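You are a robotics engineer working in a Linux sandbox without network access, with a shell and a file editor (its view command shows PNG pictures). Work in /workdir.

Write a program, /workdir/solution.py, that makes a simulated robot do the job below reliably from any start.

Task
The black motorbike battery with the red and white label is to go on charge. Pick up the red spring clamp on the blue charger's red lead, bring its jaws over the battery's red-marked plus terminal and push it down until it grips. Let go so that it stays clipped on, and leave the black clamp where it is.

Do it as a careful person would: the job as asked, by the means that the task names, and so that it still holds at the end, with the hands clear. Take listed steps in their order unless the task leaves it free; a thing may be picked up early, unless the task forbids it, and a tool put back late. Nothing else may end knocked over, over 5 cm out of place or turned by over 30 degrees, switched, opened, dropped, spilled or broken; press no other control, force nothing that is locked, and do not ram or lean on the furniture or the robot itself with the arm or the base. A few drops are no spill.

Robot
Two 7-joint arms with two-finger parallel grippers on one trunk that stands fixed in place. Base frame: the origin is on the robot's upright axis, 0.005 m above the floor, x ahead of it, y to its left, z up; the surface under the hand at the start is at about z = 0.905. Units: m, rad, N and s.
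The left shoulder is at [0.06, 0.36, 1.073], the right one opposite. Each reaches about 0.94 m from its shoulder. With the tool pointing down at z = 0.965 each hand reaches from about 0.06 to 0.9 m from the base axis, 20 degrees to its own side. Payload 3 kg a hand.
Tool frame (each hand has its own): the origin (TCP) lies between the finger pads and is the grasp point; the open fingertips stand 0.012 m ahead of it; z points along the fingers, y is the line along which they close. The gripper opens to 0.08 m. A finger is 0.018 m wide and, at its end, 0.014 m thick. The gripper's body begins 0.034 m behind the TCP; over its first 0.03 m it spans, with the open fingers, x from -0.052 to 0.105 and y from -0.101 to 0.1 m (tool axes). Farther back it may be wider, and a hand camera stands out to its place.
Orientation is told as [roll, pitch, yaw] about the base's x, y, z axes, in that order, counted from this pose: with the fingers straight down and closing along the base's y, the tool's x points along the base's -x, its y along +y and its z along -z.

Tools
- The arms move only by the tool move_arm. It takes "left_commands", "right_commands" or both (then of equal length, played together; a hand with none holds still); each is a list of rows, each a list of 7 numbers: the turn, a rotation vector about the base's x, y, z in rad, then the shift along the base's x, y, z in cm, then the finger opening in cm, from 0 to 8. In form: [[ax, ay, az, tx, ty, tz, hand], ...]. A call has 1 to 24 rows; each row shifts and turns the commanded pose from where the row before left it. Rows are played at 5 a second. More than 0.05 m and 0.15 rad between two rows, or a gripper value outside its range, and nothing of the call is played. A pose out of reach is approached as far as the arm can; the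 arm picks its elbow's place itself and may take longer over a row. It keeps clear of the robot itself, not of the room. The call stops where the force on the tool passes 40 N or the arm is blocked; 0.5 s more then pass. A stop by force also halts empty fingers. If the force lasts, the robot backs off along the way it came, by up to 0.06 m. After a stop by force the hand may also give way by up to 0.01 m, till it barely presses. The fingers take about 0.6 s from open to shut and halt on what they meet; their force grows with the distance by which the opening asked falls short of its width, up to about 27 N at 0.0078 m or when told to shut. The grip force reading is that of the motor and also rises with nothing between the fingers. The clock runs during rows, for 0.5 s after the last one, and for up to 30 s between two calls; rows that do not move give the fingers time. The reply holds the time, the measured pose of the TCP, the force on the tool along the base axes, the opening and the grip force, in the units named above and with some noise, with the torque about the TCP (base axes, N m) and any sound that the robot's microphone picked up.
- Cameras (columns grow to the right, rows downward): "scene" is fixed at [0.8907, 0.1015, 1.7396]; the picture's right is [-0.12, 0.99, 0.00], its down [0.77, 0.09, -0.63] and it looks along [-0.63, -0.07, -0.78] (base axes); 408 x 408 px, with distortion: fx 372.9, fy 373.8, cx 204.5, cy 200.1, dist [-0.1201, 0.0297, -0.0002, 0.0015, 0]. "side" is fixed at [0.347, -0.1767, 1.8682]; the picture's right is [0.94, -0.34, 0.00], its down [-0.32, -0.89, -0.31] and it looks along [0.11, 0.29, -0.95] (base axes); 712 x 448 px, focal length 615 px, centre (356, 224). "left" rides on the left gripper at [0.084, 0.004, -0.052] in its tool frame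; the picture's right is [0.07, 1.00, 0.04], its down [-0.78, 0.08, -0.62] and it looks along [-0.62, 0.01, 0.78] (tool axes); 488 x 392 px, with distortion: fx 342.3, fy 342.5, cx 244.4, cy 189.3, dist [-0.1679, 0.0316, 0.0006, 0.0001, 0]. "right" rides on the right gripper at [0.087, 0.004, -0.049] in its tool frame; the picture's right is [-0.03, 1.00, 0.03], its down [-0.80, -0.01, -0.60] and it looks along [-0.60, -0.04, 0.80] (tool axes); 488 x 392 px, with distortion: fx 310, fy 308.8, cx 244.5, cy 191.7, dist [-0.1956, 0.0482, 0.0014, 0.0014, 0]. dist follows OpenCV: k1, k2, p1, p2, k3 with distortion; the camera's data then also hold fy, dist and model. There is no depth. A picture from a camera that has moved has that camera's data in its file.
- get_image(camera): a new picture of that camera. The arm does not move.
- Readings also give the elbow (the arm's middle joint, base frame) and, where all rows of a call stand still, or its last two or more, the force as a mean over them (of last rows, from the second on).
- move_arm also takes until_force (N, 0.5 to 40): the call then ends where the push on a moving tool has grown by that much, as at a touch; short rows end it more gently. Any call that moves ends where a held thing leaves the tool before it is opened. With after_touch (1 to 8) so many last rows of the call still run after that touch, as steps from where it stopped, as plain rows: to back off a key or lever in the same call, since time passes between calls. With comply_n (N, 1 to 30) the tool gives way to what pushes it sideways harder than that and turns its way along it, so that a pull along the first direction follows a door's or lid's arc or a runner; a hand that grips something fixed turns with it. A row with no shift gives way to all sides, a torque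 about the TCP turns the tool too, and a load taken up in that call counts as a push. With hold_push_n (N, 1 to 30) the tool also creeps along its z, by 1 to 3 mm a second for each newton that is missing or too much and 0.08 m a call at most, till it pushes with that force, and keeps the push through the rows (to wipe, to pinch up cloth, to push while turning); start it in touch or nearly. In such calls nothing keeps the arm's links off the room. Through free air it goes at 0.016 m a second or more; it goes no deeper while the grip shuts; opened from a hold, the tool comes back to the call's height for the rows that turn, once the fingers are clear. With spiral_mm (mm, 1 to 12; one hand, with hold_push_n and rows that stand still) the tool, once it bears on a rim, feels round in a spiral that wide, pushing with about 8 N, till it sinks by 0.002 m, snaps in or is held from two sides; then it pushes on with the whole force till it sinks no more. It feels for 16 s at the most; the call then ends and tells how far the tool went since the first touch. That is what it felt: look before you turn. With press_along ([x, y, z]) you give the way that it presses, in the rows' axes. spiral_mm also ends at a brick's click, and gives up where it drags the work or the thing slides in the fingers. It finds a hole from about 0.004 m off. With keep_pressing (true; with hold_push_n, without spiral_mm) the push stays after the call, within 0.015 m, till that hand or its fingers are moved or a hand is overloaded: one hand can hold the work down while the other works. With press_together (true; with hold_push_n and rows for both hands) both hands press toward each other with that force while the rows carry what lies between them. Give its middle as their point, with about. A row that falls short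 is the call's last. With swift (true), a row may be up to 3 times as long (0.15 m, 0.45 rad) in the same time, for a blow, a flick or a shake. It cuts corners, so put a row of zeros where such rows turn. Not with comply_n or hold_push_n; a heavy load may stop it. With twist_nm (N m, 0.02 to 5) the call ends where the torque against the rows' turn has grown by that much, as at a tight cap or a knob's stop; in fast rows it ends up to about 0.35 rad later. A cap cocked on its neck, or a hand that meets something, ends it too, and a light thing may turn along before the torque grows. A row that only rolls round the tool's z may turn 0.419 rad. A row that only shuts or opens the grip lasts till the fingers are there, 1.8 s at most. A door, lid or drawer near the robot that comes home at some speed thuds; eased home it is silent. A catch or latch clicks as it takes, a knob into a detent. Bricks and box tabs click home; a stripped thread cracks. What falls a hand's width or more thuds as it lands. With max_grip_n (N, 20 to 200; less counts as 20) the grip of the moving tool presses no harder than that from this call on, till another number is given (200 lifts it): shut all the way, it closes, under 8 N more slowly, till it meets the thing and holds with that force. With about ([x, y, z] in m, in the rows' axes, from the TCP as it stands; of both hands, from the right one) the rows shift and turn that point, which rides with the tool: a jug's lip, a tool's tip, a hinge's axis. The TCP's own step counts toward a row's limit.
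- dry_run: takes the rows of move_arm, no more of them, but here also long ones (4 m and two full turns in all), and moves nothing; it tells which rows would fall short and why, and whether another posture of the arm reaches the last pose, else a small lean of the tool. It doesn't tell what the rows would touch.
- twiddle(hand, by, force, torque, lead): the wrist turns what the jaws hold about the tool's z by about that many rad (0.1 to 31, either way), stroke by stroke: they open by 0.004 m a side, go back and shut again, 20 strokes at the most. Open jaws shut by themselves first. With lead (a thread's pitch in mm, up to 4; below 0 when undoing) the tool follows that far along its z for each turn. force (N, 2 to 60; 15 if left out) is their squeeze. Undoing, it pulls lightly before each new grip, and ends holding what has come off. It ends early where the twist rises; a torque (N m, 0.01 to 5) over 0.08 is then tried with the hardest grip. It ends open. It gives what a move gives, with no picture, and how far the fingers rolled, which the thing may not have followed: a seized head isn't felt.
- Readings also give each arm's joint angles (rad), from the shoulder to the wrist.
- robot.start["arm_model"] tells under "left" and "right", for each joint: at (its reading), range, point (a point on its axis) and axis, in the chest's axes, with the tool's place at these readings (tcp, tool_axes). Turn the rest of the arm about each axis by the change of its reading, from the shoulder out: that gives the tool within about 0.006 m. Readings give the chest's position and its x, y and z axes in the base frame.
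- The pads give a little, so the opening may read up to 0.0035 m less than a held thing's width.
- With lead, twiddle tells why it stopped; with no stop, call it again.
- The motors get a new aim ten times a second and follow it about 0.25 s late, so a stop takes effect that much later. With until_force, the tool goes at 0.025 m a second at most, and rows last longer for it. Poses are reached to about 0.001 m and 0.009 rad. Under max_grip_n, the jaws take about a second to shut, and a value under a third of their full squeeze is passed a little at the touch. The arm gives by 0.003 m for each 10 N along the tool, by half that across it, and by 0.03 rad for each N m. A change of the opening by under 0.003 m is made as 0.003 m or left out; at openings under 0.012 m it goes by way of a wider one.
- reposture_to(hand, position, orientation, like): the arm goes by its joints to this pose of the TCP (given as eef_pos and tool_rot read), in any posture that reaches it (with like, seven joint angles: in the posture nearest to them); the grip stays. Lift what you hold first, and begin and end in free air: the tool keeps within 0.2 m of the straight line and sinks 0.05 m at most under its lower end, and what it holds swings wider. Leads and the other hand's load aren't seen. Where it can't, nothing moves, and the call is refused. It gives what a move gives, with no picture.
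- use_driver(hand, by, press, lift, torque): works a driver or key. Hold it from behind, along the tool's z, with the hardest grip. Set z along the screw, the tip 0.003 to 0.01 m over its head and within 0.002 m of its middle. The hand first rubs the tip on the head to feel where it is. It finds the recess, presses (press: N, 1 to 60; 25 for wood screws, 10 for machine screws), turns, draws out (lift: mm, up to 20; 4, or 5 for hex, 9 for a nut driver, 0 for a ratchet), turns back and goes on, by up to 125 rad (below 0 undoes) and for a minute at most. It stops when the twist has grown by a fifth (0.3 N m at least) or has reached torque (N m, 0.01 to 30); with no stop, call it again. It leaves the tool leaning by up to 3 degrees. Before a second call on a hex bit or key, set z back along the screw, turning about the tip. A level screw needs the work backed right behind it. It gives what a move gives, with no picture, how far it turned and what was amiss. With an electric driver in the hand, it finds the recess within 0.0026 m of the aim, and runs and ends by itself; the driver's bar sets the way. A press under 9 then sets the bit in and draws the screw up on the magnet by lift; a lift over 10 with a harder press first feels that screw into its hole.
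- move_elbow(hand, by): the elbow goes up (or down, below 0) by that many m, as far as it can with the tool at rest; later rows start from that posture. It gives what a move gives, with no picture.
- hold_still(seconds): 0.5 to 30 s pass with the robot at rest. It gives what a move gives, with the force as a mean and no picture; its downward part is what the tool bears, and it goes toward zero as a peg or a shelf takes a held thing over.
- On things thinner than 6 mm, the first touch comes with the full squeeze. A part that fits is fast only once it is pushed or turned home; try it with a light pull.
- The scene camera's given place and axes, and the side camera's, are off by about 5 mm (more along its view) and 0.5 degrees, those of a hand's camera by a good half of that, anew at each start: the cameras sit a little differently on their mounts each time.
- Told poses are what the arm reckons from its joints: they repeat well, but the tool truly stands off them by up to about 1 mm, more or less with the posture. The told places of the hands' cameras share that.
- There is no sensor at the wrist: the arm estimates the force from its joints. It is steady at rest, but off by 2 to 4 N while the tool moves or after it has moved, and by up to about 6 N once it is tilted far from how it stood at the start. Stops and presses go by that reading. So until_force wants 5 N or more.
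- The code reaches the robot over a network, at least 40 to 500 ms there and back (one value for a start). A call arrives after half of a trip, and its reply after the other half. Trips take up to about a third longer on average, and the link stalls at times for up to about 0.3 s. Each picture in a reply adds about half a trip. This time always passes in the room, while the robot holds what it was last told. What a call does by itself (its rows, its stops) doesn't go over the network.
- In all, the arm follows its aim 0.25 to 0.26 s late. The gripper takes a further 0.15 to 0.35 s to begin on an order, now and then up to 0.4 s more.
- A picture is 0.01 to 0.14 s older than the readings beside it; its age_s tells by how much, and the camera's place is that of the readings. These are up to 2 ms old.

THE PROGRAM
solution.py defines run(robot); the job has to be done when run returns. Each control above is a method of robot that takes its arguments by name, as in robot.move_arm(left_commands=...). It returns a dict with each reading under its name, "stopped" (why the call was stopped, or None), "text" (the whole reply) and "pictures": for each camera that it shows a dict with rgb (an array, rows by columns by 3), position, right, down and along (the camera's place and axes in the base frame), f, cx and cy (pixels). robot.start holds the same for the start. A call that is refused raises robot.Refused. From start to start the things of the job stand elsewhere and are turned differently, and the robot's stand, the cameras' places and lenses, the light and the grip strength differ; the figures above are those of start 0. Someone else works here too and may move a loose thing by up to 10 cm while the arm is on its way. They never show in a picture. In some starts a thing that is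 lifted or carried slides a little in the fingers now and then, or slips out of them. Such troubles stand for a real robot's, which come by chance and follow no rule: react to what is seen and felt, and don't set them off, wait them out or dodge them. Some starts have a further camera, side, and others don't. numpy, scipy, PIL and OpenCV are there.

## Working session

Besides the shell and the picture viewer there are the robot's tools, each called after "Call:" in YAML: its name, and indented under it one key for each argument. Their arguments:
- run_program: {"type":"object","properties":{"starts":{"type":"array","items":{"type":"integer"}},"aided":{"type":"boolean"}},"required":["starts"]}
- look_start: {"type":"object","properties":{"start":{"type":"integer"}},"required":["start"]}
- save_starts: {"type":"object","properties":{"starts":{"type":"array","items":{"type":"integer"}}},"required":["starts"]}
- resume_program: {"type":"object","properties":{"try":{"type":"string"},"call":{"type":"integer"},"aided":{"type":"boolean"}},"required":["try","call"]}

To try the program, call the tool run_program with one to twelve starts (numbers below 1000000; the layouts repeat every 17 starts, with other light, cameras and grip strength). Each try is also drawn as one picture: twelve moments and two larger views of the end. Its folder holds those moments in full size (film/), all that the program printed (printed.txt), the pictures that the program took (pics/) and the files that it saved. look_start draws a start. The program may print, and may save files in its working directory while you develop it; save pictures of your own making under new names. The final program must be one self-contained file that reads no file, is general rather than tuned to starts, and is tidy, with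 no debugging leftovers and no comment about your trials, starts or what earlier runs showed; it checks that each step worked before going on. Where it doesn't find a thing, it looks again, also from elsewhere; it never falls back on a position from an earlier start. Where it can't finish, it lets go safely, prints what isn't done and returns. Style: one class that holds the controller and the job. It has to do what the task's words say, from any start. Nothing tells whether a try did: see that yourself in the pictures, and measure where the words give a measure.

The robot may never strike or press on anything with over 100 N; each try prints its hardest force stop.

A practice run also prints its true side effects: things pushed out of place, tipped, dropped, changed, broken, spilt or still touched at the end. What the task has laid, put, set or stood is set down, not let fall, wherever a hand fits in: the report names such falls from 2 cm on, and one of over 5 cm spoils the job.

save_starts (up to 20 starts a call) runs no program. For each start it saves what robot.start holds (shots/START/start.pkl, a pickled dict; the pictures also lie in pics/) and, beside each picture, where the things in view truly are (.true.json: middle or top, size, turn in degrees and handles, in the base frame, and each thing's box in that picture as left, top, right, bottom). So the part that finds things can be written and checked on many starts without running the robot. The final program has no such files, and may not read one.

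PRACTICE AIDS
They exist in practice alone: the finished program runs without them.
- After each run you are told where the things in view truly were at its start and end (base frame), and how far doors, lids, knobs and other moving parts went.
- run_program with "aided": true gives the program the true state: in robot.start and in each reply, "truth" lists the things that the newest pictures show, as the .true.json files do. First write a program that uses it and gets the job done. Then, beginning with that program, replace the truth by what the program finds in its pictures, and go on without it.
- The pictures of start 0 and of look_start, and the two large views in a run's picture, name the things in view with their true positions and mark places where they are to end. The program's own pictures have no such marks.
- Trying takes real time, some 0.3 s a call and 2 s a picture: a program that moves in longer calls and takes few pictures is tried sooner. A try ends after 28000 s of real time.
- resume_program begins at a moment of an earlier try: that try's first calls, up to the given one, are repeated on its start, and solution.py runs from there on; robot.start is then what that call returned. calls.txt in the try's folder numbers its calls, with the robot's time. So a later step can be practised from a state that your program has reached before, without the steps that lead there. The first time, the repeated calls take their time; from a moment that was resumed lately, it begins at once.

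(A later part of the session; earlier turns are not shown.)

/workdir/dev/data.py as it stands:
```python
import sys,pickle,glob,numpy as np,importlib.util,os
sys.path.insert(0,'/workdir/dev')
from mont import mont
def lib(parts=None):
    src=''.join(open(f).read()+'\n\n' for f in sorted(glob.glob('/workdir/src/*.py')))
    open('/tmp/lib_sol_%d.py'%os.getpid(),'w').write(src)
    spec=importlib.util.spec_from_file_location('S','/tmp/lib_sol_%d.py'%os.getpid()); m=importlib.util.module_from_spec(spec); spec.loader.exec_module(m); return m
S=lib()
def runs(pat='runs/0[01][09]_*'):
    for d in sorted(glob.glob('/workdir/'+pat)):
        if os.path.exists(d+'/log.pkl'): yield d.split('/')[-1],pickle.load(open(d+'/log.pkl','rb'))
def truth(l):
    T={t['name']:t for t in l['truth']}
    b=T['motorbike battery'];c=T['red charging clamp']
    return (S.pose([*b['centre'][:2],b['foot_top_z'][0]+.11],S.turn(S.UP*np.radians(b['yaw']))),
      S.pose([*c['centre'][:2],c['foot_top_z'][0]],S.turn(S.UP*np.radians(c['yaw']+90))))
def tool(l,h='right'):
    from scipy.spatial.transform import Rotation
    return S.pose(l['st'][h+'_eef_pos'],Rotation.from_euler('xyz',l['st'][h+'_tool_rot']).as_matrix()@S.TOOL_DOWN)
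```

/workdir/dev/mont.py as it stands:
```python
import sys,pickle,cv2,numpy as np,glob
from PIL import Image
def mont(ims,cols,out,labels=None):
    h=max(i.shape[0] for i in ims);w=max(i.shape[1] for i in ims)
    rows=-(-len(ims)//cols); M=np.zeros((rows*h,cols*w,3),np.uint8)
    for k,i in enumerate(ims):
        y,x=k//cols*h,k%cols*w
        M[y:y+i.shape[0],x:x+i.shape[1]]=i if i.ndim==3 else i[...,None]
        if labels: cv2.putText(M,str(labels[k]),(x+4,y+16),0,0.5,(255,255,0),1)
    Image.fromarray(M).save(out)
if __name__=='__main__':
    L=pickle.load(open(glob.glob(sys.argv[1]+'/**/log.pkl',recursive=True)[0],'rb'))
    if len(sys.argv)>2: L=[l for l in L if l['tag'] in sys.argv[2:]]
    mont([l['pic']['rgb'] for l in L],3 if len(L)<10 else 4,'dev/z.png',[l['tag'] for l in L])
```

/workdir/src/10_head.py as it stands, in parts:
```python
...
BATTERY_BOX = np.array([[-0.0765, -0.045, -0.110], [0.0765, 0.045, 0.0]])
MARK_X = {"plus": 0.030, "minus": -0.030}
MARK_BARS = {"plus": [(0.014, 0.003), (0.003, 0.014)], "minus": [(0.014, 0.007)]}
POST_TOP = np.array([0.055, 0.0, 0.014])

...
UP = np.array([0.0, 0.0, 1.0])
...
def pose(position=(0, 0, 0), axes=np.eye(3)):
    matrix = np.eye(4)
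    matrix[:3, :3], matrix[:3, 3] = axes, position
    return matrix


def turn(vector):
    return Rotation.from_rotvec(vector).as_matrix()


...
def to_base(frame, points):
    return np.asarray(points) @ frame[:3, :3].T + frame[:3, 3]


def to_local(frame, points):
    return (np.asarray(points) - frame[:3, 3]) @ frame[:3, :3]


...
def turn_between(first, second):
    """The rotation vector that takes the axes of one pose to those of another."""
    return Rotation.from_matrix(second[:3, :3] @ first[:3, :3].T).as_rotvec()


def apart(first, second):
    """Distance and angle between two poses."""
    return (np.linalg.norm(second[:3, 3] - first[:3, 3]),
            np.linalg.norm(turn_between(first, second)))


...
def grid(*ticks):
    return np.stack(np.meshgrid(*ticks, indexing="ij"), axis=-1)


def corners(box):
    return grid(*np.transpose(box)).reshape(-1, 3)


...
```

View /workdir/dev/z.png

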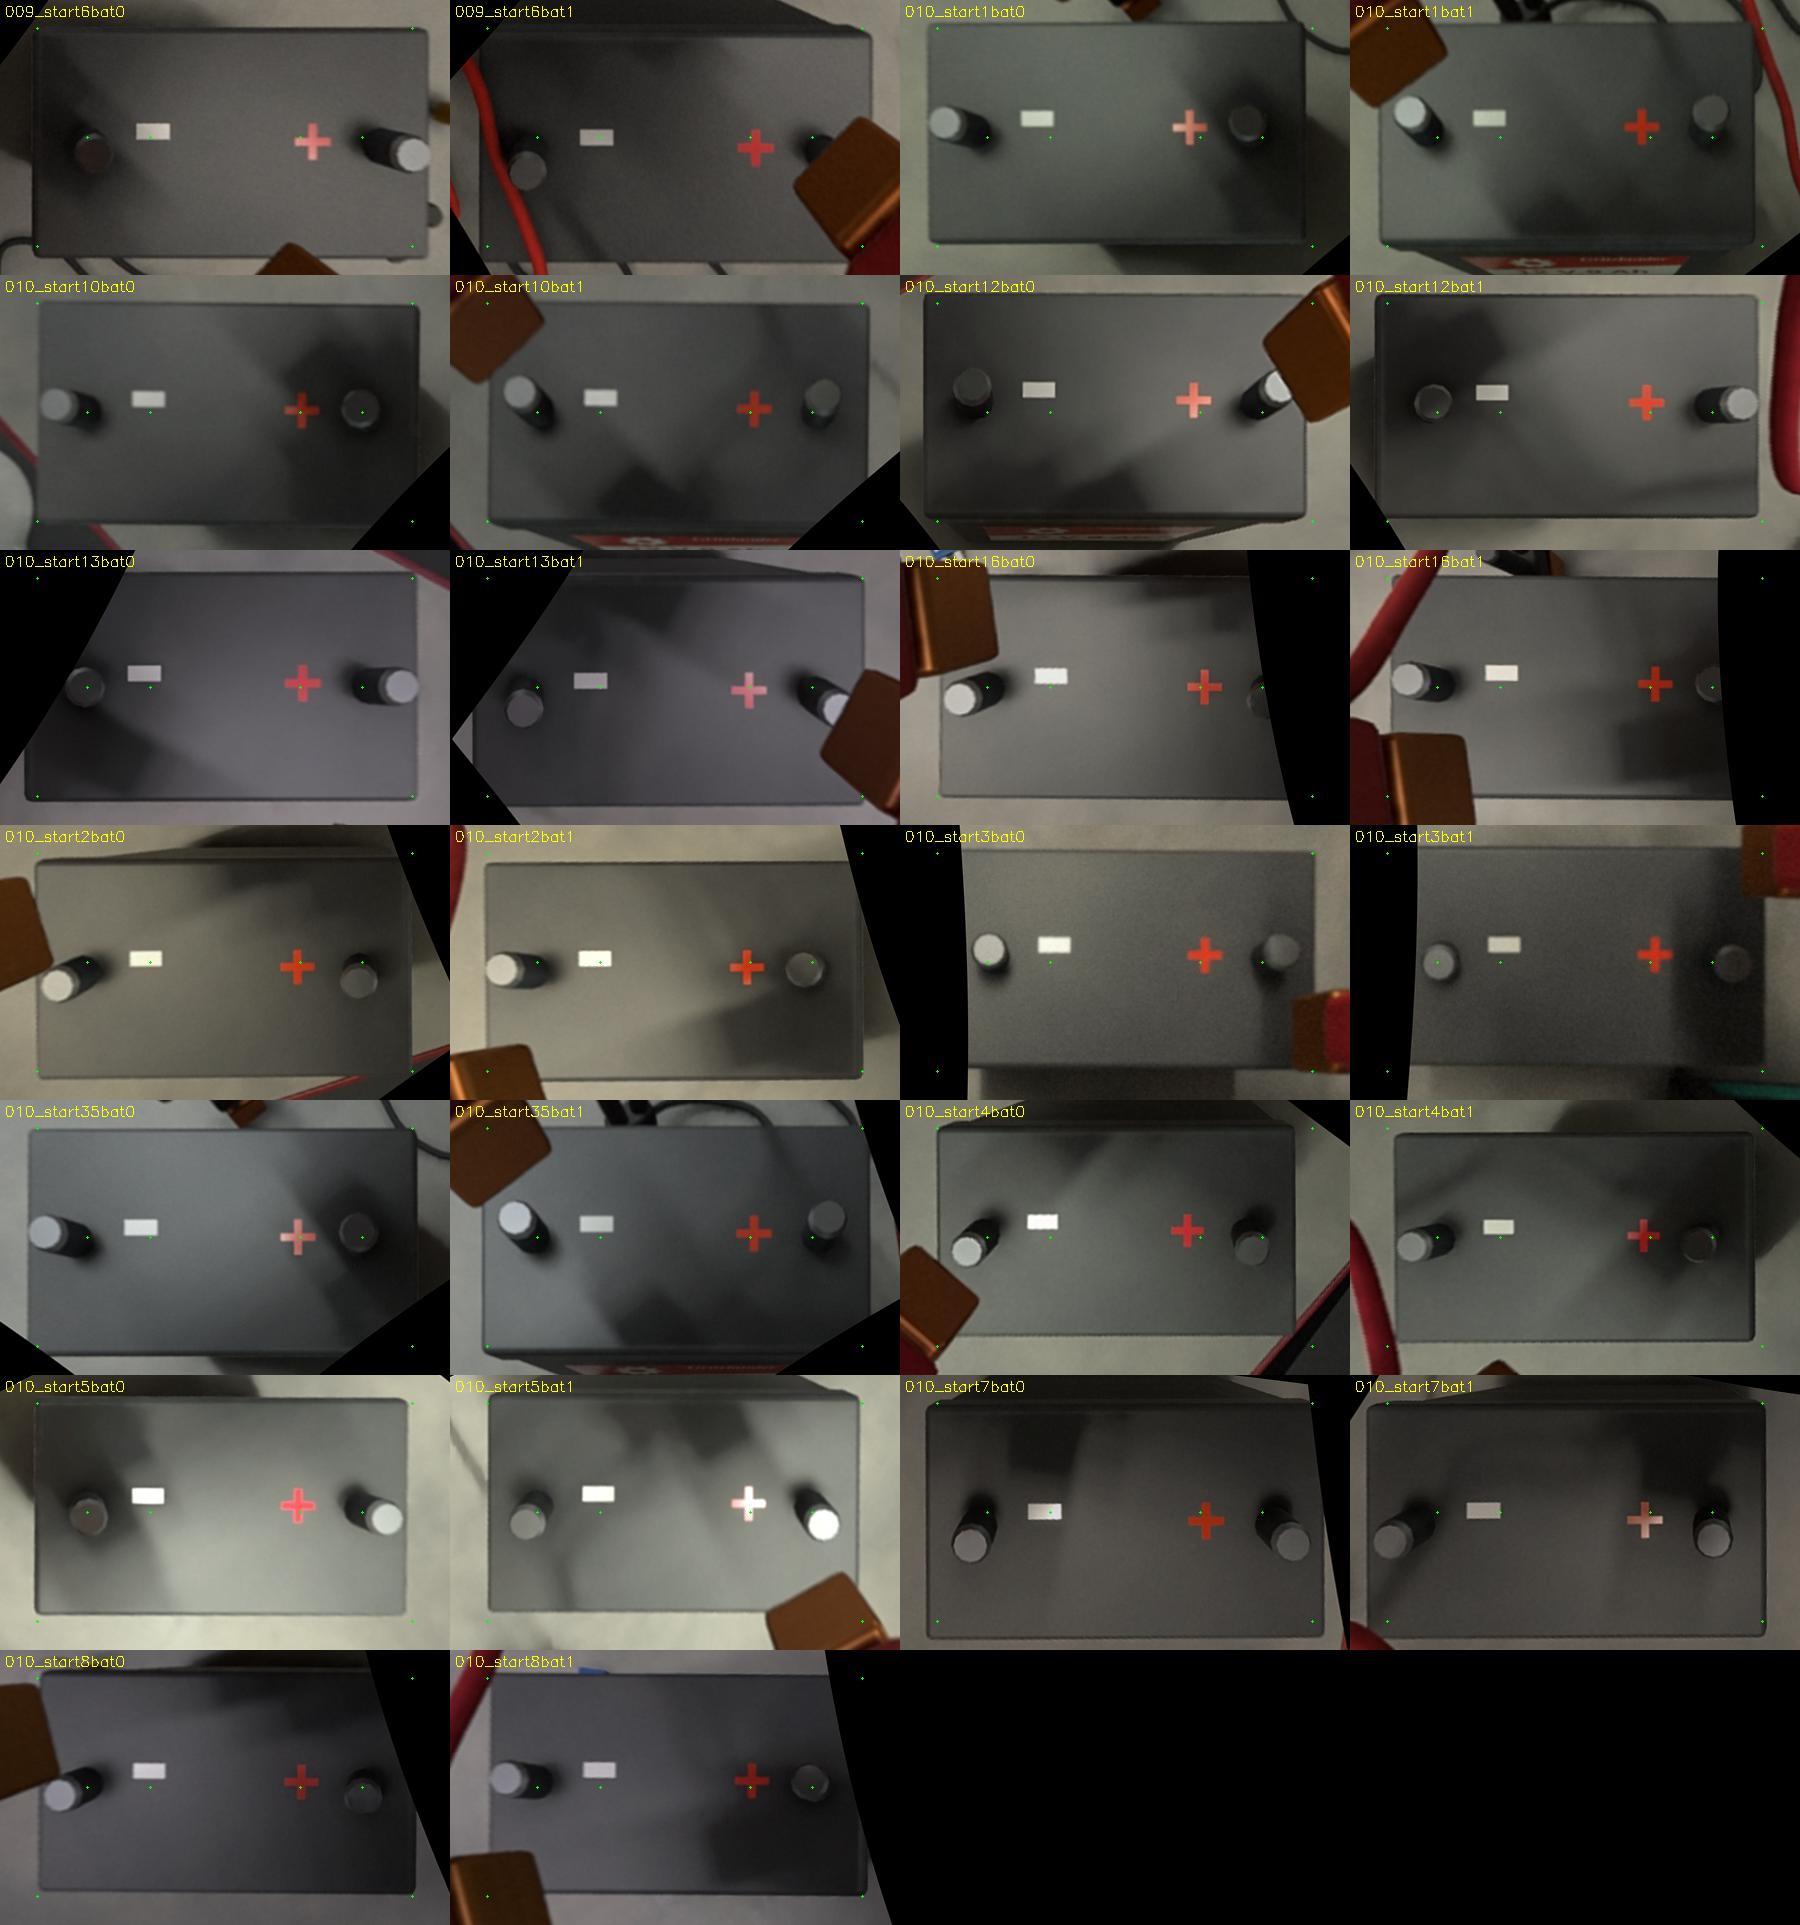

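```bash
cd /workdir && python3 - <<'E'
s=open('src/10_head.py').read()
s=s.replace('''MARK_X = {"plus": 0.030, "minus": -0.030}
MARK_BARS = {"plus": [(0.014, 0.003), (0.003, 0.014)], "minus": [(0.014, 0.007)]}''','''MARK_AT = {"plus": np.array([0.030, 0.0, 0.0]), "minus": np.array([-0.0312, 0.0039, 0.0])}
MARK_BARS = {"plus": [(0.014, 0.003), (0.003, 0.014)], "minus": [(0.0125, 0.0058)]}''')
open('src/10_head.py','w').write(s)
E
cat > src/20_pictures.py <<'E'
# ---------------------------------------------------------------- pictures

def ramp(values, zero, one):
    return np.clip((values - zero) / (one - zero), 0, 1)


def make_view(picture, mount=np.eye(4)):
    """A white-balanced picture with its camera and with maps of red and copper.

    `mount` corrects the camera's told pose, in the camera's own axes.
    """
    u, _, vt = np.linalg.svd(np.transpose([picture[key] for key in ("right", "down", "along")]))
    told = pose(picture["position"], u @ vt)
    lens = np.array([[picture["f"], 0, picture["cx"]],
                     [0, picture.get("fy", picture["f"]), picture["cy"]], [0, 0, 1.0]])
    rgb = np.float32(picture["rgb"])
    rgb /= np.median((rgb + 1) / (rgb.mean(axis=2, keepdims=True) + 1), axis=(0, 1))
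    r, g, b = cv2.split(cv2.GaussianBlur(rgb, (0, 0), 0.7))
    chroma = r - np.minimum(g, b)
    hue = (g - b) / np.maximum(chroma, 1)
    warm = ramp(chroma / (r + 1), 0.28, 0.48) * ramp(chroma, 5, 12)
    return SimpleNamespace(
        told=told, frame=told @ mount, lens=lens, dist=np.float64(picture.get("dist", [0] * 5)),
        rgb=rgb, red=warm * ramp(hue, 0.24, 0.14) * ramp(hue, -0.6, -0.4),
        copper=warm * ramp(hue, 0.14, 0.24) * ramp(hue, 0.75, 0.6),
        clear=np.ones(rgb.shape[:2], np.float32))


def project(view, points, frame=None):
    """Pixels of points; what lies behind or far beside the camera lands outside the picture."""
    local = to_local(view.frame if frame is None else frame, points)
    x, y = np.moveaxis(local[..., :2] / np.maximum(local[..., 2:], 1e-4), -1, 0)
    k1, k2, p1, p2, k3 = view.dist
    r2 = np.minimum(x * x + y * y, 2.0)
    gain = 1 + r2 * (k1 + r2 * (k2 + r2 * k3)) + np.clip(2 * (p1 * y + p2 * x), -0.1, 0.1)
    bent = np.stack([x * gain + p2 * r2, y * gain + p1 * r2], axis=-1)
    return np.clip(bent, -9, 9) * view.lens.diagonal()[:2] + view.lens[:2, 2]


def sample(image, pixels):
    """Values of an image at pixels of any array shape; zero outside it."""
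    flat = np.float32(pixels).reshape(-1, 2)
    rows = np.pad(flat, ((0, -len(flat) % 1024), (0, 0))).reshape(-1, 1024, 2)
    values = cv2.remap(image, rows, None, cv2.INTER_LINEAR) if len(flat) else image[:0]
    values = values.reshape(-1, *image.shape[2:])[:len(flat)]
    return values.reshape(*pixels.shape[:-1], *image.shape[2:])


def mask_out(view, points):
    """Mark the outline of a convex thing as hiding what lies behind it."""
    cv2.fillConvexPoly(view.clear, cv2.convexHull(np.int32(project(view, points))), 0)
E
cat > src/30_battery.py <<'E'
# ---------------------------------------------------------------- the battery

def mark_strength(view, points):
    """Brightness in which both the red plus and the white minus stand out from the lid."""
    return sample(view.rgb, project(view, points)) @ np.float32([2, -1, 0])


def mark_template(name, yaw, step):
    ticks = np.arange(-round(0.010 / step), round(0.010 / step) + 1) * step
    local = np.abs(grid(ticks, ticks) @ turn(UP * yaw)[:2, :2])
    depth = np.max([(np.divide(bar, 2) - local).min(axis=-1) for bar in MARK_BARS[name]], axis=0)
    return np.float32(ramp(depth, -step, step))


def battery_guesses(view, lid_z, step=0.001):
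    """Poses at which one picture shows a plus and a minus as they lie on the lid."""
    plane = grid(np.arange(0.15, 1.0, step), np.arange(-0.55, 0.55, step), [lid_z])[:, :, 0]
    pixels = project(view, plane)
    rgb = sample(view.rgb, pixels)
    strength = rgb @ np.float32([2, -1, 0])
    spots = cv2.GaussianBlur(strength, (0, 0), 2) - cv2.GaussianBlur(strength, (0, 0), 8)
    guesses = []
    for yaw in np.arange(0, np.pi, np.pi / 24):
        plus, minus = (np.pad(cv2.matchTemplate(strength, mark_template(name, yaw, step),
                                                cv2.TM_CCOEFF_NORMED), 10) * (spots > 8)
                       for name in ("plus", "minus"))
        minus = cv2.dilate(minus, np.ones((11, 11)))
        for axes in (turn(UP * yaw), turn(UP * (yaw - np.pi))):
            offset = np.round(axes @ (MARK_AT["plus"] - MARK_AT["minus"]) / step).astype(int)
            score = np.minimum(plus, np.roll(minus, offset[:2], axis=(0, 1)))
            best = np.unravel_index(score.argmax(), score.shape)
            guesses.append((score[best], pose(plane[best] - axes @ MARK_AT["plus"], axes)))
    guesses.sort(key=lambda guess: -guess[0])
    return [guess for guess in guesses[:3] if guess[0] > 0.55]


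def spot_marks(views, battery, radius, step=0.00015):
    """Find the marks within a radius of where a pose puts them: (view, name, pixel, score)."""
    def band(image):
        return cv2.GaussianBlur(image, (0, 0), 3) - cv2.GaussianBlur(image, (0, 0), 12)

    count = round(radius / step) + round(0.010 / step)
    ticks = np.arange(-count, count + 1) * step
    patch = grid(ticks, ticks, [0.0])[:, :, 0]
    marks = []
    for view, (name, place) in product(views, MARK_AT.items()):
        strength = mark_strength(view, to_base(battery, patch + place))
        score = cv2.matchTemplate(band(strength), band(mark_template(name, 0, step)),
                                  cv2.TM_CCOEFF_NORMED)
        best = np.array(np.unravel_index(score.argmax(), score.shape))
        found = place + np.append(best - round(radius / step), 0) * step
        rim = project(view, to_base(battery, found + corners([[-0.008, -0.008, 0], [0.008, 0.008, 0]])))
        inside = 0 < best.min() and best.max() < len(score) - 1
        if score.max() > 0.7 and inside and sample(view.clear, rim).min() > 0.5:
            marks.append((view, name, project(view, to_base(battery, found)), score.max()))
    return marks


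def fit_battery(views, guess, radius=0.008, height_slack=0.02, calibrate=False):
    """The battery's pose from its marks, or None; on request also the camera's true mount."""
    def unpack(x):
        return (pose(guess[:3, 3] + x[:3], turn(UP * x[3]) @ guess[:3, :3]),
                pose(x[4:7], turn(x[7:])))

    def misses(x):
        battery, mount = unpack(x)
        return np.array([project(view, to_base(battery, MARK_AT[name]),
                                 view.told @ mount if calibrate else None) - pixel
                         for view, name, pixel, _ in marks])

    slack = np.array([1, 1, height_slack, 1, 0.003, 0.003, 0.005, 0.005, 0.005, 0.005])
    x = np.zeros(10)
    for _ in range(2):
        marks = spot_marks(views, unpack(x)[0], radius)
        if {mark[1] for mark in marks} != set(MARK_AT):
            return None
        x = least_squares(lambda x: np.append(misses(x) / 0.5, x / slack), x,
                          x_scale=0.01, loss="soft_l1", f_scale=2).x
    miss = np.linalg.norm(misses(x), axis=1)
    battery, mount = unpack(x)
    return SimpleNamespace(pose=battery, mount=mount, miss=miss, marks=marks,
                           score=sum(mark[3] for mark, off in zip(marks, miss) if off < 2))
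E
cat > dev/t2.py <<'E'
from data import *
import time
np.set_printoptions(precision=2,suppress=True,linewidth=200)
for n,L in runs():
    V=[S.make_view(l['pic']) for l in L if l['tag'].startswith('survey')]
    B,C=truth(L[0]); t=time.time()
    G=[g for v in V for g in S.battery_guesses(v,1.02)]; t1=time.time()-t
    G.sort(key=lambda g:-g[0])
    print(n,'%.1fs'%t1,' '.join('%.2f%s'%(s,'' if S.apart(g,B)[0]<.02 else '!') for s,g in G))
    t=time.time(); f=S.fit_battery(V,G[0][1],.012); t1=time.time()-t
    print('   %.1fs'%t1,(f.pose-B)[:3,3]*1e3,np.degrees(S.turn_between(B,f.pose)[2]).round(1),f.miss,np.array([m[3] for m in f.marks]))
    V=[S.make_view(l['pic']) for l in L if l['tag'] in('bat0','bat1','over','touch')]
    if V:
        f=S.fit_battery(V,B,.012)
        print('        ',(f.pose-B)[:3,3]*1e3,np.degrees(S.turn_between(B,f.pose)[2]).round(1),f.miss,np.array([m[3] for m in f.marks]))
E
python3 dev/t2.py
```

```text
009_start26 2.1s 0.87 0.86 0.85 0.85 0.79 0.79 0.78 0.77 0.71 0.70! 0.69 0.68Traceback (most recent call last):
  File "/workdir/dev/t2.py", line 11, in <module>
    print('   %.1fs'%t1,(f.pose-B)[:3,3]*1e3,np.degrees(S.turn_between(B,f.pose)[2]).round(1),f.miss,np.array([m[3] for m in f.marks]))
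                         ^^^^^^
AttributeError: 'NoneType' object has no attribute 'pose'
```

```bash
cd /workdir && cat > dev/t3.py <<'E'
from data import *
import cv2
ims=[];lab=[]
for n,L in runs():
    B,C=truth(L[0])
    for l in L:
        if l['tag'] not in('survey0','survey1','survey2','survey3','bat0','touch'): continue
        v=S.make_view(l['pic']); step=.00015
        t=np.arange(-130,131)*step; patch=S.grid(t,t,[0.])[:,:,0]
        for name,pl in S.MARK_AT.items():
            s=S.mark_strength(v,S.to_base(B,patch+pl))
            sc=[]
            for a,b in((3,12),(5,20),(6,30)):
                band=lambda i:cv2.GaussianBlur(i,(0,0),a)-cv2.GaussianBlur(i,(0,0),b)
                sc.append(cv2.matchTemplate(band(s),band(S.mark_template(name,0,step)),cv2.TM_CCOEFF_NORMED).max())
            ims.append(cv2.resize(np.clip(s*.7,0,255).astype('u1'),(150,150)));lab.append('%d %d %d'%tuple(np.array(sc)*100))
mont(ims,12,'dev/z.png',lab)
E
python3 dev/t3.py
```

```text
(no output)
```

View /workdir/dev/z.png

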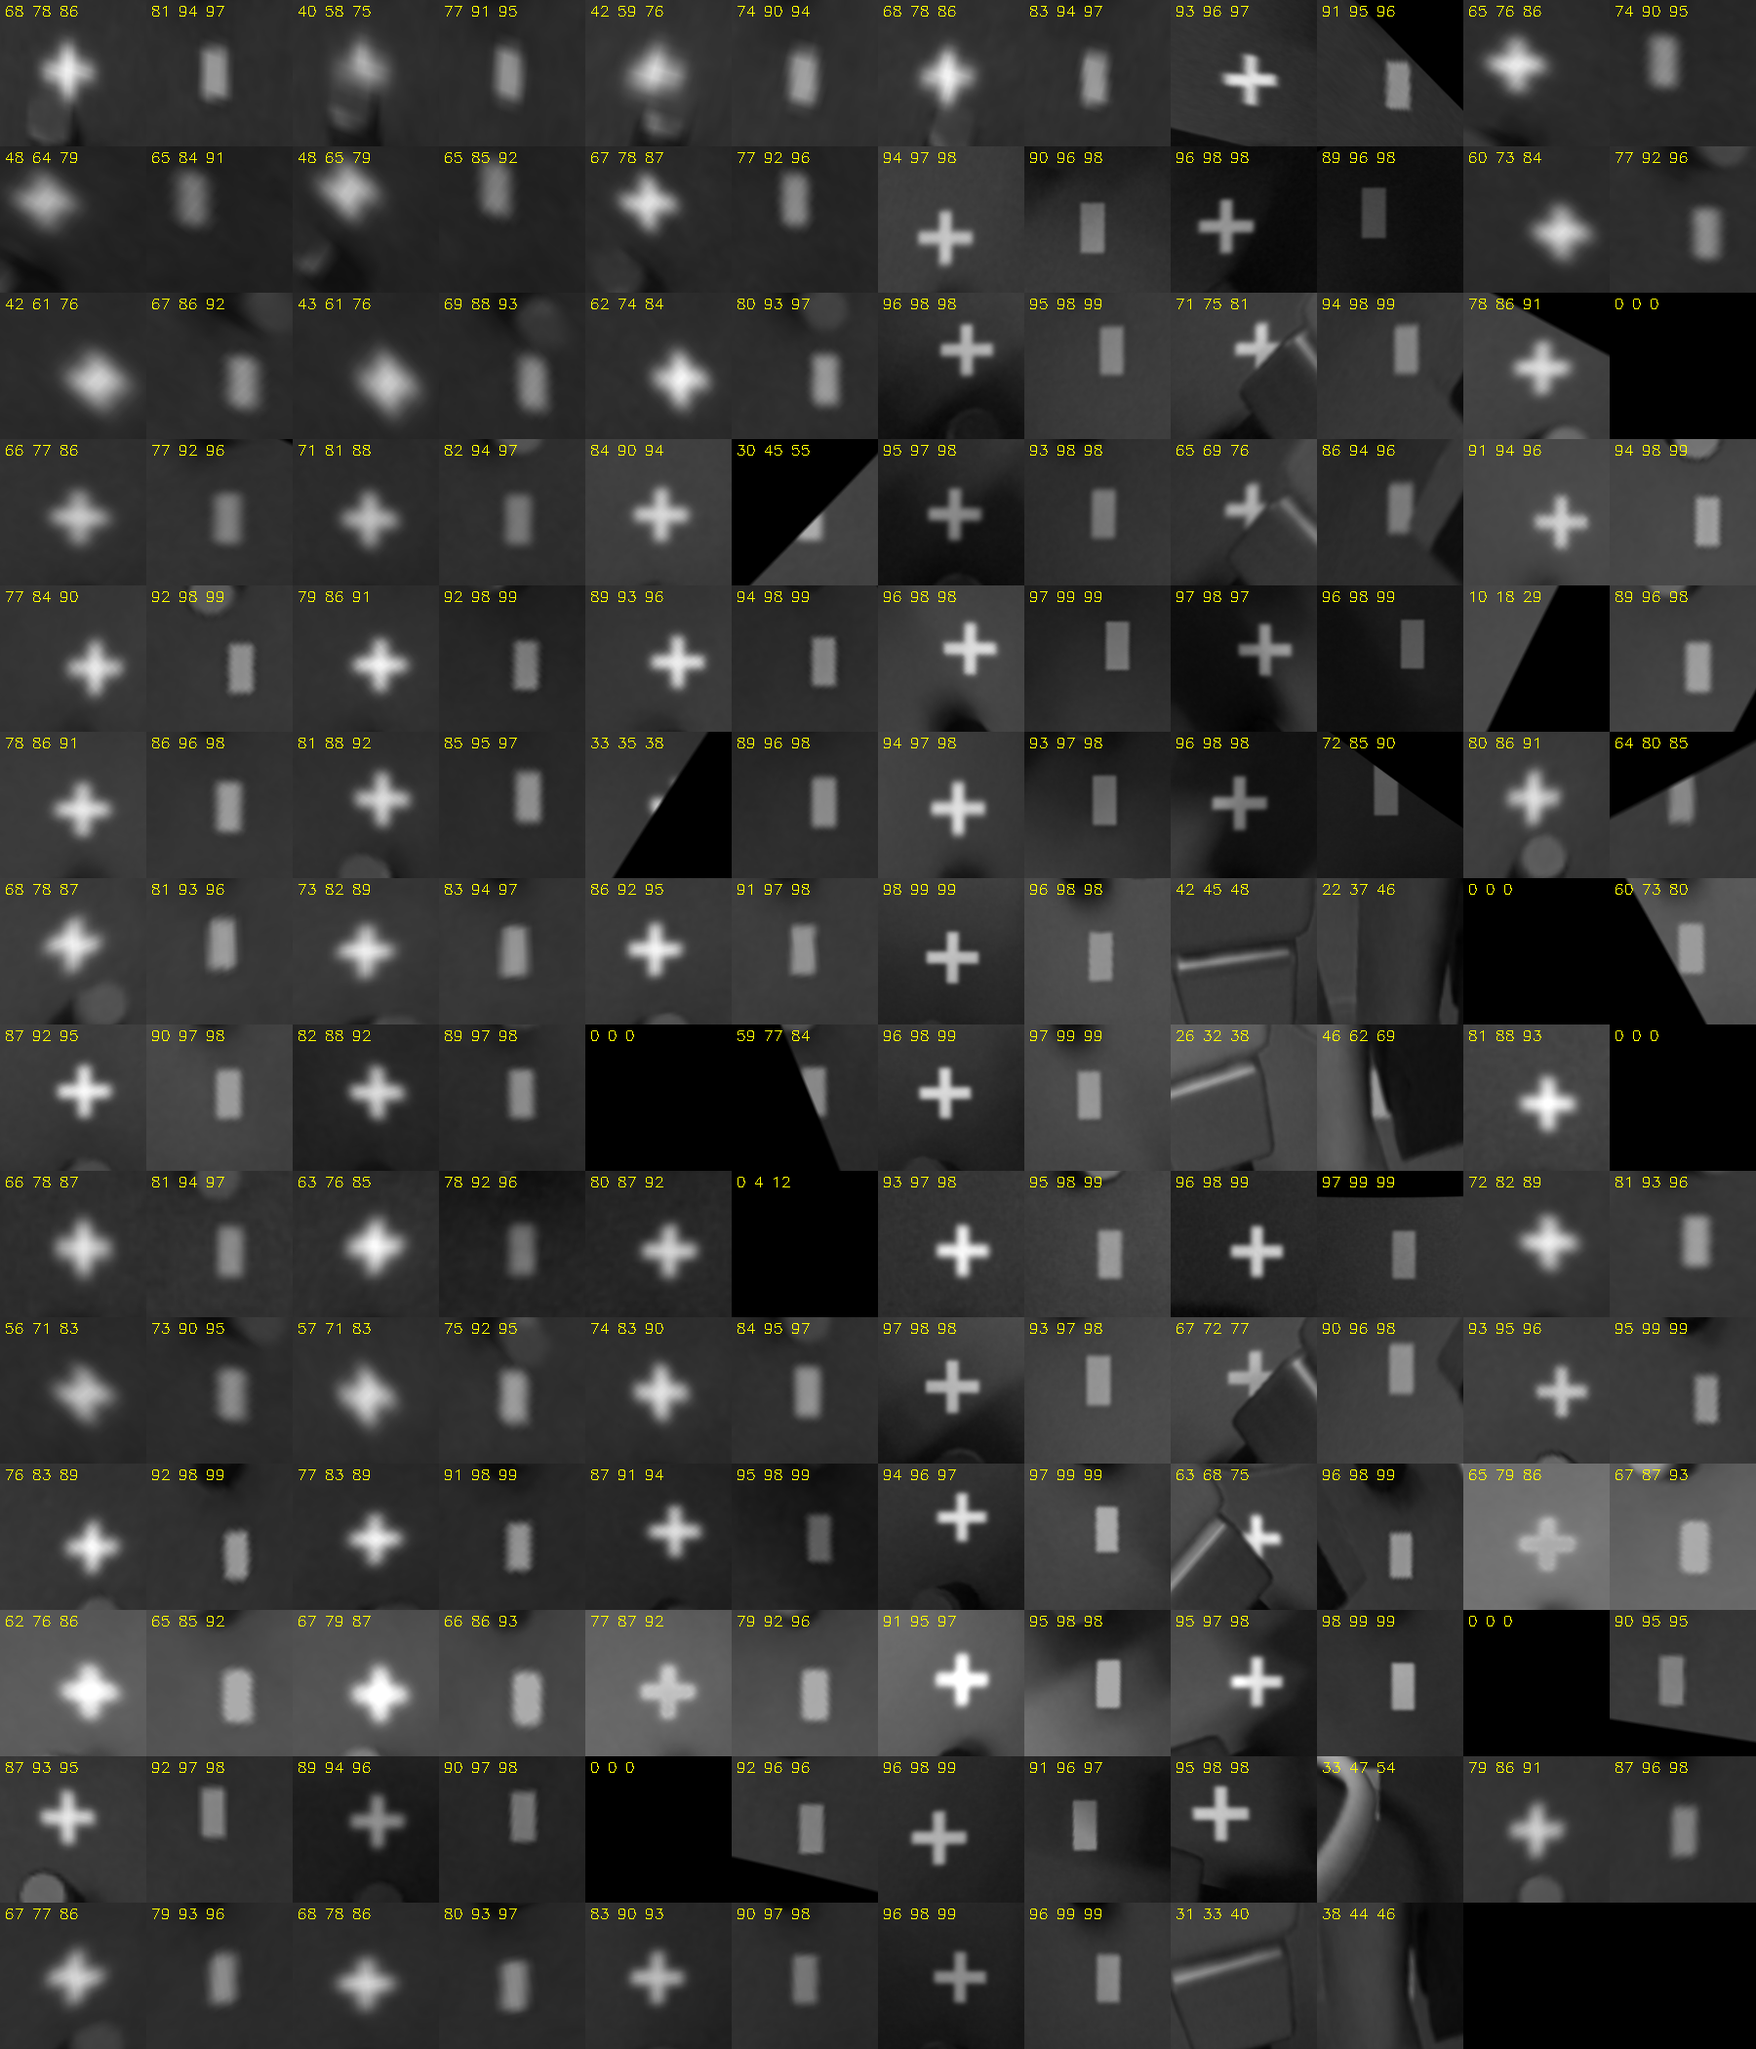

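```bash
cd /workdir && python3 - <<'E'
s=open('src/30_battery.py').read()
a=s.index('def spot_marks'); b=s.index('def fit_battery')
s=s[:a]+'''def spot_marks(views, battery, radius, step=0.00015):
    """Find the marks within a radius of where a pose of the battery puts them."""
    def band(image, blur):
        fine, coarse = (cv2.GaussianBlur(image, (0, 0), np.hypot(width, blur) / step)
                        for width in (0.0008, 0.004))
        return fine - coarse

    reach = round(radius / step)
    count = reach + round(MARK_PATCH / step)
    ticks = np.arange(-count, count + 1) * step
    patch = grid(ticks, ticks, [0.0])[:, :, 0]
    marks = []
    for view, (name, place) in product(views, MARK_AT.items()):
        strength = sample(view.rgb, project(view, to_base(battery, patch + place))) @ MARK_COLOUR
        blur = pixel_size(view, to_base(battery, place))
        score = cv2.matchTemplate(band(strength, 0), band(mark_template(name, 0, step), blur),
                                  cv2.TM_CCOEFF_NORMED)
        offset = np.subtract(np.unravel_index(score.argmax(), score.shape), reach)
        found = place + np.append(offset, 0) * step
        rim = found + grid([-0.008, 0.008], [-0.008, 0.008], [0.0])
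        whole = sample(view.clear, project(view, to_base(battery, rim))).min() > 0.5
        if score.max() > 0.84 and whole and np.abs(offset).max() < reach:
            marks.append(SimpleNamespace(view=view, name=name, score=score.max(),
                                         pixel=project(view, to_base(battery, found))))
    return marks


'''+s[b:]
a=s.index('def mark_strength'); b=s.index('def mark_template')
s=s[:a]+s[b:]
s=s.replace('round(0.010 / step)','round(MARK_PATCH / step)')
s=s.replace('''    pixels = project(view, plane)
    rgb = sample(view.rgb, pixels)
    strength = rgb @ np.float32([2, -1, 0])
''','''    strength = sample(view.rgb, project(view, plane)) @ MARK_COLOUR
''')
s=s.replace('''        return np.array([project(view, to_base(battery, MARK_AT[name]),
                                 view.told @ mount if calibrate else None) - pixel
                         for view, name, pixel, _ in marks])''','''        return np.array([project(mark.view, to_base(battery, MARK_AT[mark.name]),
                                 mark.view.told @ mount if calibrate else None) - mark.pixel
                         for mark in marks])''').replace('mark[1]','mark.name').replace('mark[3]','mark.score')
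open('src/30_battery.py','w').write(s)
s=open('src/10_head.py').read()
s=s.replace('POST_TOP =','''MARK_PATCH = 0.010                      # half the side of the bare square round a mark
MARK_COLOUR = np.float32([2, -1, 0])    # weights of R, G and B that make both marks bright
POST_TOP =''')
open('src/10_head.py','w').write(s)
s=open('src/20_pictures.py').read()
s=s.replace('def sample(','''def pixel_size(view, point):
    return np.linalg.norm(point - view.frame[:3, 3]) / view.lens[0, 0]


def sample(''')
open('src/20_pictures.py','w').write(s)
E
sed -i 's/m\[3\]/m.score/g' dev/t2.py; python3 dev/t2.py
```

```text
009_start26 2.0s 0.87 0.86 0.85 0.85 0.79 0.79 0.78 0.77 0.71 0.70! 0.69 0.68
   0.2s [-1.54  0.56  0.87] -0.2 [0.5  0.16 0.73 0.07 0.2  0.46 0.24 0.54] [0.97 0.99 0.9  0.98 0.91 0.98 0.97 0.98]
         [-1.05  0.21 -1.15] -0.3 [0.36 0.27 0.57] [0.99 0.98 0.98]
009_start6 2.0s 0.85 0.85 0.85 0.85 0.80 0.80 0.80 0.80 0.72 0.71 0.71 0.71
   0.2s [-0.6  -1.03  6.96] 0.1 [0.22 0.22 0.34 0.15 0.49 0.08 0.12 0.47] [0.97 0.99 0.95 0.98 0.94 0.97 0.97 0.99]
         [ 0.37 -0.29  6.7 ] -0.1 [0.65 1.27 0.54 0.26 0.77 0.35 0.71 0.32] [0.99 0.99 0.99 0.99 0.99 1.   0.99 1.  ]
010_start1 2.0s 0.84 0.84 0.83 0.83 0.78 0.78 0.78 0.78 0.77 0.75 0.75 0.74
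   0.2s [6.03 1.45 1.24] 0.4 [0.33 0.3  0.08 0.28 0.16 0.34 0.37 0.12] [0.96 0.99 0.94 0.98 0.93 0.98 0.96 0.99]
         [0.16 5.2  0.65] 0.2 [0.92 0.18 0.12 0.82 0.18 0.27] [0.99 0.99 0.99 0.99 0.99 0.99]
010_start10 2.0s 0.88 0.87 0.87 0.86 0.70 0.69 0.68! 0.67! 0.66! 0.66! 0.65! 0.64!
   0.2s [ 1.42 -0.31  1.75] -0.6 [0.21 0.09 0.58 0.02 0.3  0.64] [0.97 0.96 0.99 0.97 0.99 0.99]
         [ 1.72 -0.22  1.94] -0.7 [0.6  0.21 0.04 0.75 0.13 0.19] [0.99 0.99 0.99 0.99 0.98 0.96]
010_start12 2.0s 0.94 0.93 0.92 0.92 0.90 0.89 0.89 0.88 0.75 0.75 0.74 0.70!
   0.2s [-4.17  4.25  3.32] 0.1 [0.19 0.35 0.72 0.54 0.27 0.67 0.52 0.42] [0.99 0.98 0.99 0.98 0.99 0.98 1.   0.98]
         [-5.37 -0.76  2.89] -0.1 [0.78 0.49 0.34 1.11 0.4  0.14 0.38 0.42] [0.99 0.99 0.99 0.99 0.98 0.99 0.98 0.99]
010_start13 2.1s 0.91 0.90 0.90 0.89 0.76 0.73 0.70! 0.70! 0.69! 0.69! 0.68! 0.68!
   0.2s [-5.65 -1.5   5.68] 0.5 [0.54 0.32 0.22 0.46 0.61 0.49] [0.98 0.98 0.99 0.99 0.99 0.99]
         [ 0.12 -3.74  6.32] -0.0 [0.54 0.42 0.47 0.47 0.09 0.27] [0.99 0.99 0.99 0.99 0.98 0.99]
010_start16 2.1s 0.93 0.87 0.87 0.79 0.78 0.78 0.77 0.76 0.75 0.75 0.71! 0.69!
   0.2s [-1.63 -0.28  2.74] -0.5 [0.41 0.21 0.03 0.16 0.48 0.33 0.29] [0.98 0.96 0.98 0.97 0.99 0.99 0.99]
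         [ 1.04 -2.59  1.88] -0.5 [1.07 0.48 0.36 0.78] [0.99 0.99 0.99 0.99]
010_start2 2.1s 0.95 0.92 0.88 0.87 0.83 0.81 0.72! 0.71! 0.66! 0.63! 0.63! 0.62!
   0.2s [ 3.05  0.02 -0.06] 0.4 [0.49 0.27 0.04 0.26] [0.99 0.99 0.98 0.99]
         [-1.43  1.96 -0.15] 0.7 [0.11 0.87 0.59 0.71 1.06] [0.99 0.99 0.99 0.99 0.84]
010_start3 2.1s 0.86 0.86 0.82 0.79 0.72! 0.72! 0.71 0.70 0.68! 0.66! 0.65! 0.64!
   0.2s [ 1.55  2.87 -0.13] 0.1 [0.27 0.35 0.58 0.82 0.15 0.34] [0.98 0.95 0.99 0.95 0.98 0.97]
         [ 2.66  3.58 -1.61] -0.2 [0.58 0.29 0.94 1.09 0.24 0.4  0.43 0.48] [0.99 0.99 0.99 0.99 0.99 0.99 0.99 0.99]
010_start35 2.1s 0.89 0.88 0.87 0.86 0.83 0.83 0.83 0.83 0.81 0.81 0.80 0.78
   0.2s [-1.62  0.62  4.02] 0.0 [0.86 1.1  0.16 0.5  1.04 1.03 0.56 0.04] [0.96 0.99 0.94 0.98 0.95 0.98 0.97 0.99]
         [ 0.07 -1.15  5.18] -0.1 [0.89 0.52 0.1  1.01 0.58 0.45] [0.99 0.99 1.   0.99 0.99 0.99]
010_start4 2.1s 0.95 0.92 0.90 0.90 0.89 0.89 0.88 0.87 0.70 0.68 0.68 0.67
   0.2s [ 4.07 -4.91 -7.29] 0.4 [0.53 0.28 0.15 0.46 0.21 0.41 0.25 0.23] [0.99 0.98 0.98 0.98 0.99 0.98 1.   0.98]
         [ 3.44  3.6  -7.85] 0.2 [0.35 0.45 0.36 0.24 0.17 0.27] [0.99 0.99 0.99 0.99 0.99 0.99]
010_start5 2.2s 0.90 0.88 0.87 0.87 0.86 0.86 0.85 0.84 0.82 0.80 0.80 0.79
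   0.2s [-3.34 -1.11 -2.25] -0.3 [0.67 0.71 0.56 0.38 0.66 0.59 0.16 0.35] [0.9  0.94 0.96 0.94 0.96 0.94 0.95 0.96]
         [-1.18 -2.17 -1.79] -0.1 [0.25 0.81 0.89 0.51 0.56 0.22 0.41 0.44] [0.99 0.98 0.96 0.99 0.99 0.99 0.99 0.99]
010_start7 2.2s 0.93 0.93 0.92 0.92 0.72! 0.71! 0.69! 0.68 0.67! 0.64! 0.64! 0.62!
   0.2s [-0.36 -1.87  8.99] 0.2 [0.2  0.3  0.13 0.31 0.28 0.02] [0.95 0.99 0.99 0.99 0.99 0.96]
         [ 1.11 -0.76  8.91] 0.3 [0.51 1.38 0.31 0.62 1.2  0.17] [0.99 0.99 0.99 0.99 0.99 0.99]
010_start8 2.2s 0.91 0.91 0.88 0.86 0.86 0.85 0.84 0.83 0.71 0.70! 0.70 0.69
   0.2s [-0.47 -1.39  1.26] -0.4 [0.44 0.15 0.26 0.24 0.59 1.2  0.75 0.3 ] [0.99 0.99 0.97 0.99 0.97 0.99 0.99 0.99]
         [ 2.76 -1.11  0.25] -0.4 [0.65 0.29 0.32 0.41] [1.   0.99 0.99 0.99]
```

```bash
cd /workdir && cat > dev/t4.py <<'E'
from data import *
from scipy.optimize import least_squares
import copy
np.set_printoptions(precision=2,suppress=True,linewidth=200)
for mode in ('sep','sep+f'):
  print(mode)
  for n,L in runs():
    B,C=truth(L[0])
    V=[S.make_view(l['pic']) for l in L if l['tag'] in('bat0','bat1','over','end','survey0','survey1','survey2','survey3')]
    M=[m for m in S.spot_marks(V,B,.014) if m.score>.95]
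    def res(x):
        Bp=S.pose(B[:3,3]+x[:3],S.turn(S.UP*x[3])@B[:3,:3]); mo=S.pose(x[4:7],S.turn(x[7:10]))
        r=[]
        for m in M:
            p=S.project(m.view,S.to_base(Bp,S.MARK_AT[m.name]+[x[10]*(m.name=='minus'),0,0]),m.view.told@mo)
            c=m.view.lens[:2,2]; r.append((p-c)*(1+x[11])+c+x[12:14]*300-m.pixel)
        return np.r_[np.ravel(r)/.2,x[4:7]/.004,x[7:10]/.006,x[11]/(.02 if 'f' in mode else 1e-6),x[12:14]/(.01 if 'f' in mode else 1e-6)]
    s=least_squares(res,np.zeros(14),x_scale=.01); x=s.x
    print(n,len(M),'dB',x[:3]*1e3,np.degrees(x[3]).round(1),'mount',x[4:7]*1e3,np.degrees(x[7:10]),'sep %.2f f %.2f%%'%(x[10]*1e3,x[11]*100),x[12:14]*300,'rms %.2f'%(np.sqrt(np.mean(s.fun[:2*len(M)]**2))*.2))
E
python3 dev/t4.py
```

```text
sep
009_start26 10 dB [-0.62 -0.05 -0.44] 0.0 mount [-0.74  0.21  1.45] [-0.   -0.03 -0.18] sep 0.73 f 0.00% [-0.  0.] rms 0.19
009_start6 13 dB [-0.73 -0.6   6.92] 0.0 mount [1.43 0.06 0.88] [ 0.01 -0.14 -0.13] sep 0.66 f -0.00% [0. 0.] rms 0.17
010_start1 12 dB [1.52 1.52 1.45] 0.6 mount [-3.19 -2.61 -1.9 ] [ 0.12  0.41 -0.15] sep 0.68 f -0.00% [0. 0.] rms 0.14
010_start10 12 dB [1.39 0.34 1.95] -0.4 mount [-0.57  0.41  0.75] [ 0.04  0.21 -0.02] sep 0.59 f -0.00% [ 0. -0.] rms 0.08
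010_start12 15 dB [-1.34  0.26  3.74] -0.2 mount [-4.11  0.33  0.5 ] [-0.37 -0.03  0.19] sep 0.68 f 0.00% [0. 0.] rms 0.20
010_start13 12 dB [-0.57 -0.48  7.48] 0.2 mount [0.41 2.18 1.35] [-0.42  0.19 -0.01] sep 0.49 f -0.00% [-0. -0.] rms 0.22
010_start16 12 dB [0.73 0.17 2.31] -0.4 mount [0.45 2.09 1.83] [ 0.01 -0.01 -0.2 ] sep 0.59 f 0.00% [ 0. -0.] rms 0.15
010_start2 8 dB [ 0.   -0.69 -0.06] 0.4 mount [-1.99 -1.79 -1.01] [0.18 0.15 0.09] sep 0.55 f -0.00% [-0. -0.] rms 0.09
010_start3 12 dB [1.07 3.91 1.89] -0.0 mount [-0.17 -1.3  -2.76] [-0.38  0.19 -0.01] sep 0.57 f 0.00% [-0. -0.] rms 0.16
010_start35 12 dB [0.63 0.85 6.45] 0.5 mount [-0.74  1.3   0.49] [-0.33  0.06 -0.34] sep 0.64 f -0.00% [-0. -0.] rms 0.13
010_start4 14 dB [ 0.21 -1.3  -6.69] 0.3 mount [ 2.59 -4.79 -3.16] [-0.27  0.13 -0.02] sep 0.62 f 0.00% [-0.  0.] rms 0.14
010_start5 12 dB [-1.2  -1.76 -0.94] 0.1 mount [ 0.35 -0.5  -0.15] [-0.52 -0.04 -0.28] sep 0.46 f -0.00% [ 0. -0.] rms 0.13
010_start7 11 dB [ 0.77 -1.23 10.06] 0.3 mount [ 0.52 -0.68 -0.82] [-0.31  0.    0.05] sep 0.71 f -0.00% [ 0. -0.] rms 0.16
010_start8 12 dB [1.01 0.74 1.58] -0.2 mount [1.42 2.23 0.79] [ 0.05  0.11 -0.24] sep 0.56 f 0.00% [-0. -0.] rms 0.23
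sep+f
009_start26 10 dB [ 0.88 -0.86 -2.09] 0.0 mount [-2.45 -2.27 -1.48] [-0.33 -0.09 -0.15] sep 0.40 f 1.31% [-1.23 -0.15] rms 0.14
009_start6 13 dB [-0.89 -0.48  7.45] 0.1 mount [1.55 0.65 0.95] [ 0.11  0.02 -0.13] sep 0.71 f -0.30% [ 0.84 -0.17] rms 0.15
010_start1 12 dB [1.17 1.72 1.47] 0.6 mount [-2.75 -2.1  -1.52] [-0.06  0.42 -0.14] sep 0.73 f -0.17% [0.21 1.51] rms 0.14
010_start10 12 dB [1.33 0.34 2.17] -0.4 mount [-0.43  0.55  0.79] [ 0.03  0.18 -0.03] sep 0.60 f -0.13% [-0.04  0.03] rms 0.08
010_start12 15 dB [-1.2   0.2   3.33] -0.2 mount [-4.33  0.    0.36] [-0.27  0.08  0.21] sep 0.65 f 0.27% [ 0.46 -0.59] rms 0.20
010_start13 12 dB [-0.38 -0.19  7.89] 0.3 mount [-0.23  2.59  1.87] [ 0.16 -0.34 -0.03] sep 0.51 f -0.05% [-3.88 -3.12] rms 0.14
010_start16 12 dB [ 1.06 -0.14  2.07] -0.3 mount [-0.1   1.41  1.05] [ 0.27  0.25 -0.2 ] sep 0.53 f 0.51% [ 1.24 -2.35] rms 0.10
010_start2 8 dB [ 0.21 -0.61  0.11] 0.4 mount [-2.47 -1.77 -0.95] [0.21 0.15 0.1 ] sep 0.54 f -0.08% [-0.57 -0.48] rms 0.08
010_start3 12 dB [1.09 3.89 2.14] -0.0 mount [-0.25 -1.17 -3.3 ] [-0.04 -0.02 -0.04] sep 0.55 f 0.26% [-1.39 -2.02] rms 0.14
010_start35 12 dB [0.96 0.87 6.52] 0.5 mount [-1.3   1.28  0.49] [-0.16 -0.17 -0.33] sep 0.60 f -0.03% [-1.99 -1.37] rms 0.12
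010_start4 14 dB [ 0.55 -1.35 -7.41] 0.3 mount [ 1.91 -5.4  -3.51] [-0.19 -0.14 -0.02] sep 0.59 f 0.45% [-1.9  -0.76] rms 0.11
010_start5 12 dB [-1.19 -1.66 -0.23] 0.2 mount [ 0.28 -0.2  -0.18] [-0.08 -0.04 -0.3 ] sep 0.46 f -0.21% [-0.01 -2.37] rms 0.10
010_start7 11 dB [ 0.63 -1.22 10.37] 0.3 mount [ 0.78 -0.46 -0.82] [0.03 0.1  0.03] sep 0.71 f -0.07% [ 0.86 -1.96] rms 0.14
010_start8 12 dB [2.23 0.99 0.49] -0.0 mount [-1.34  1.29  0.24] [ 0.1  -0.01 -0.18] sep 0.50 f 0.82% [-3.34 -1.16] rms 0.17
```

```bash
cd /workdir && grep -H '^post' runs/010_start*/out.txt; sed -i 's/-0.0312, 0.0039/-0.0306, 0.0039/' src/10_head.py
cat > dev/t5.py <<'E'
from data import *
import cv2
ims=[];lab=[]
for n,L in runs():
    for l in L:
        if l['tag'] not in('hover','touch'): continue
        v=S.make_view(l['pic']); B,C=truth(l)
        c=S.project(v,S.to_base(C,[0,0,.033]))
        k=2.0 if l['tag']=='hover' else 1.5
        M=np.array([[k,0,150-c[0]*k],[0,k,140-c[1]*k]])
        w=lambda i:cv2.warpAffine(i,M,(300,280),flags=cv2.INTER_LINEAR)
        ims.append((255*np.clip(w(v.rgb)/255,0,1)**.7).astype('u1'));lab.append(n[4:]+l['tag'])
        if l['tag']=='touch': ims.append((w(np.dstack([v.red,v.copper,0*v.red]))*255).astype('u1'));lab.append('')
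mont(ims,6,'dev/z.png',lab)
E
python3 dev/t5.py
```

```text
runs/010_start1/out.txt:post [ 0.6556 -0.0142  1.085 ] [0.6558, -0.0146, 1.0862]
runs/010_start10/out.txt:post [0.4561 0.0986 1.077 ] [0.4565, 0.0988, 1.0796]
runs/010_start12/out.txt:post [0.4441 0.0686 1.073 ] [0.4446, 0.0697, 1.0748]
runs/010_start13/out.txt:post [0.4162 0.0466 1.078 ] [0.4164, 0.0465, 1.0792]
runs/010_start16/out.txt:post [0.5263 0.1054 1.079 ] [0.5262, 0.1046, 1.0808]
runs/010_start2/out.txt:post [ 0.3486 -0.1002  1.074 ] [0.3489, -0.1, 1.0759]
runs/010_start3/out.txt:post [ 0.489 -0.034  1.08 ] [0.4892, -0.0337, 1.0822]
runs/010_start35/out.txt:post [ 0.6556 -0.0142  1.081 ] [0.6557, -0.0142, 1.0831]
runs/010_start4/out.txt:post [ 0.4105 -0.0443  1.073 ] [0.4111, -0.0444, 1.0755]
runs/010_start5/out.txt:post [0.4069 0.1127 1.08  ] [0.4071, 0.1135, 1.0824]
runs/010_start7/out.txt:post [0.347  0.0625 1.082 ] [0.3472, 0.0628, 1.0834]
runs/010_start8/out.txt:post [0.4904 0.0597 1.071 ] [0.4908, 0.0599, 1.072]
```

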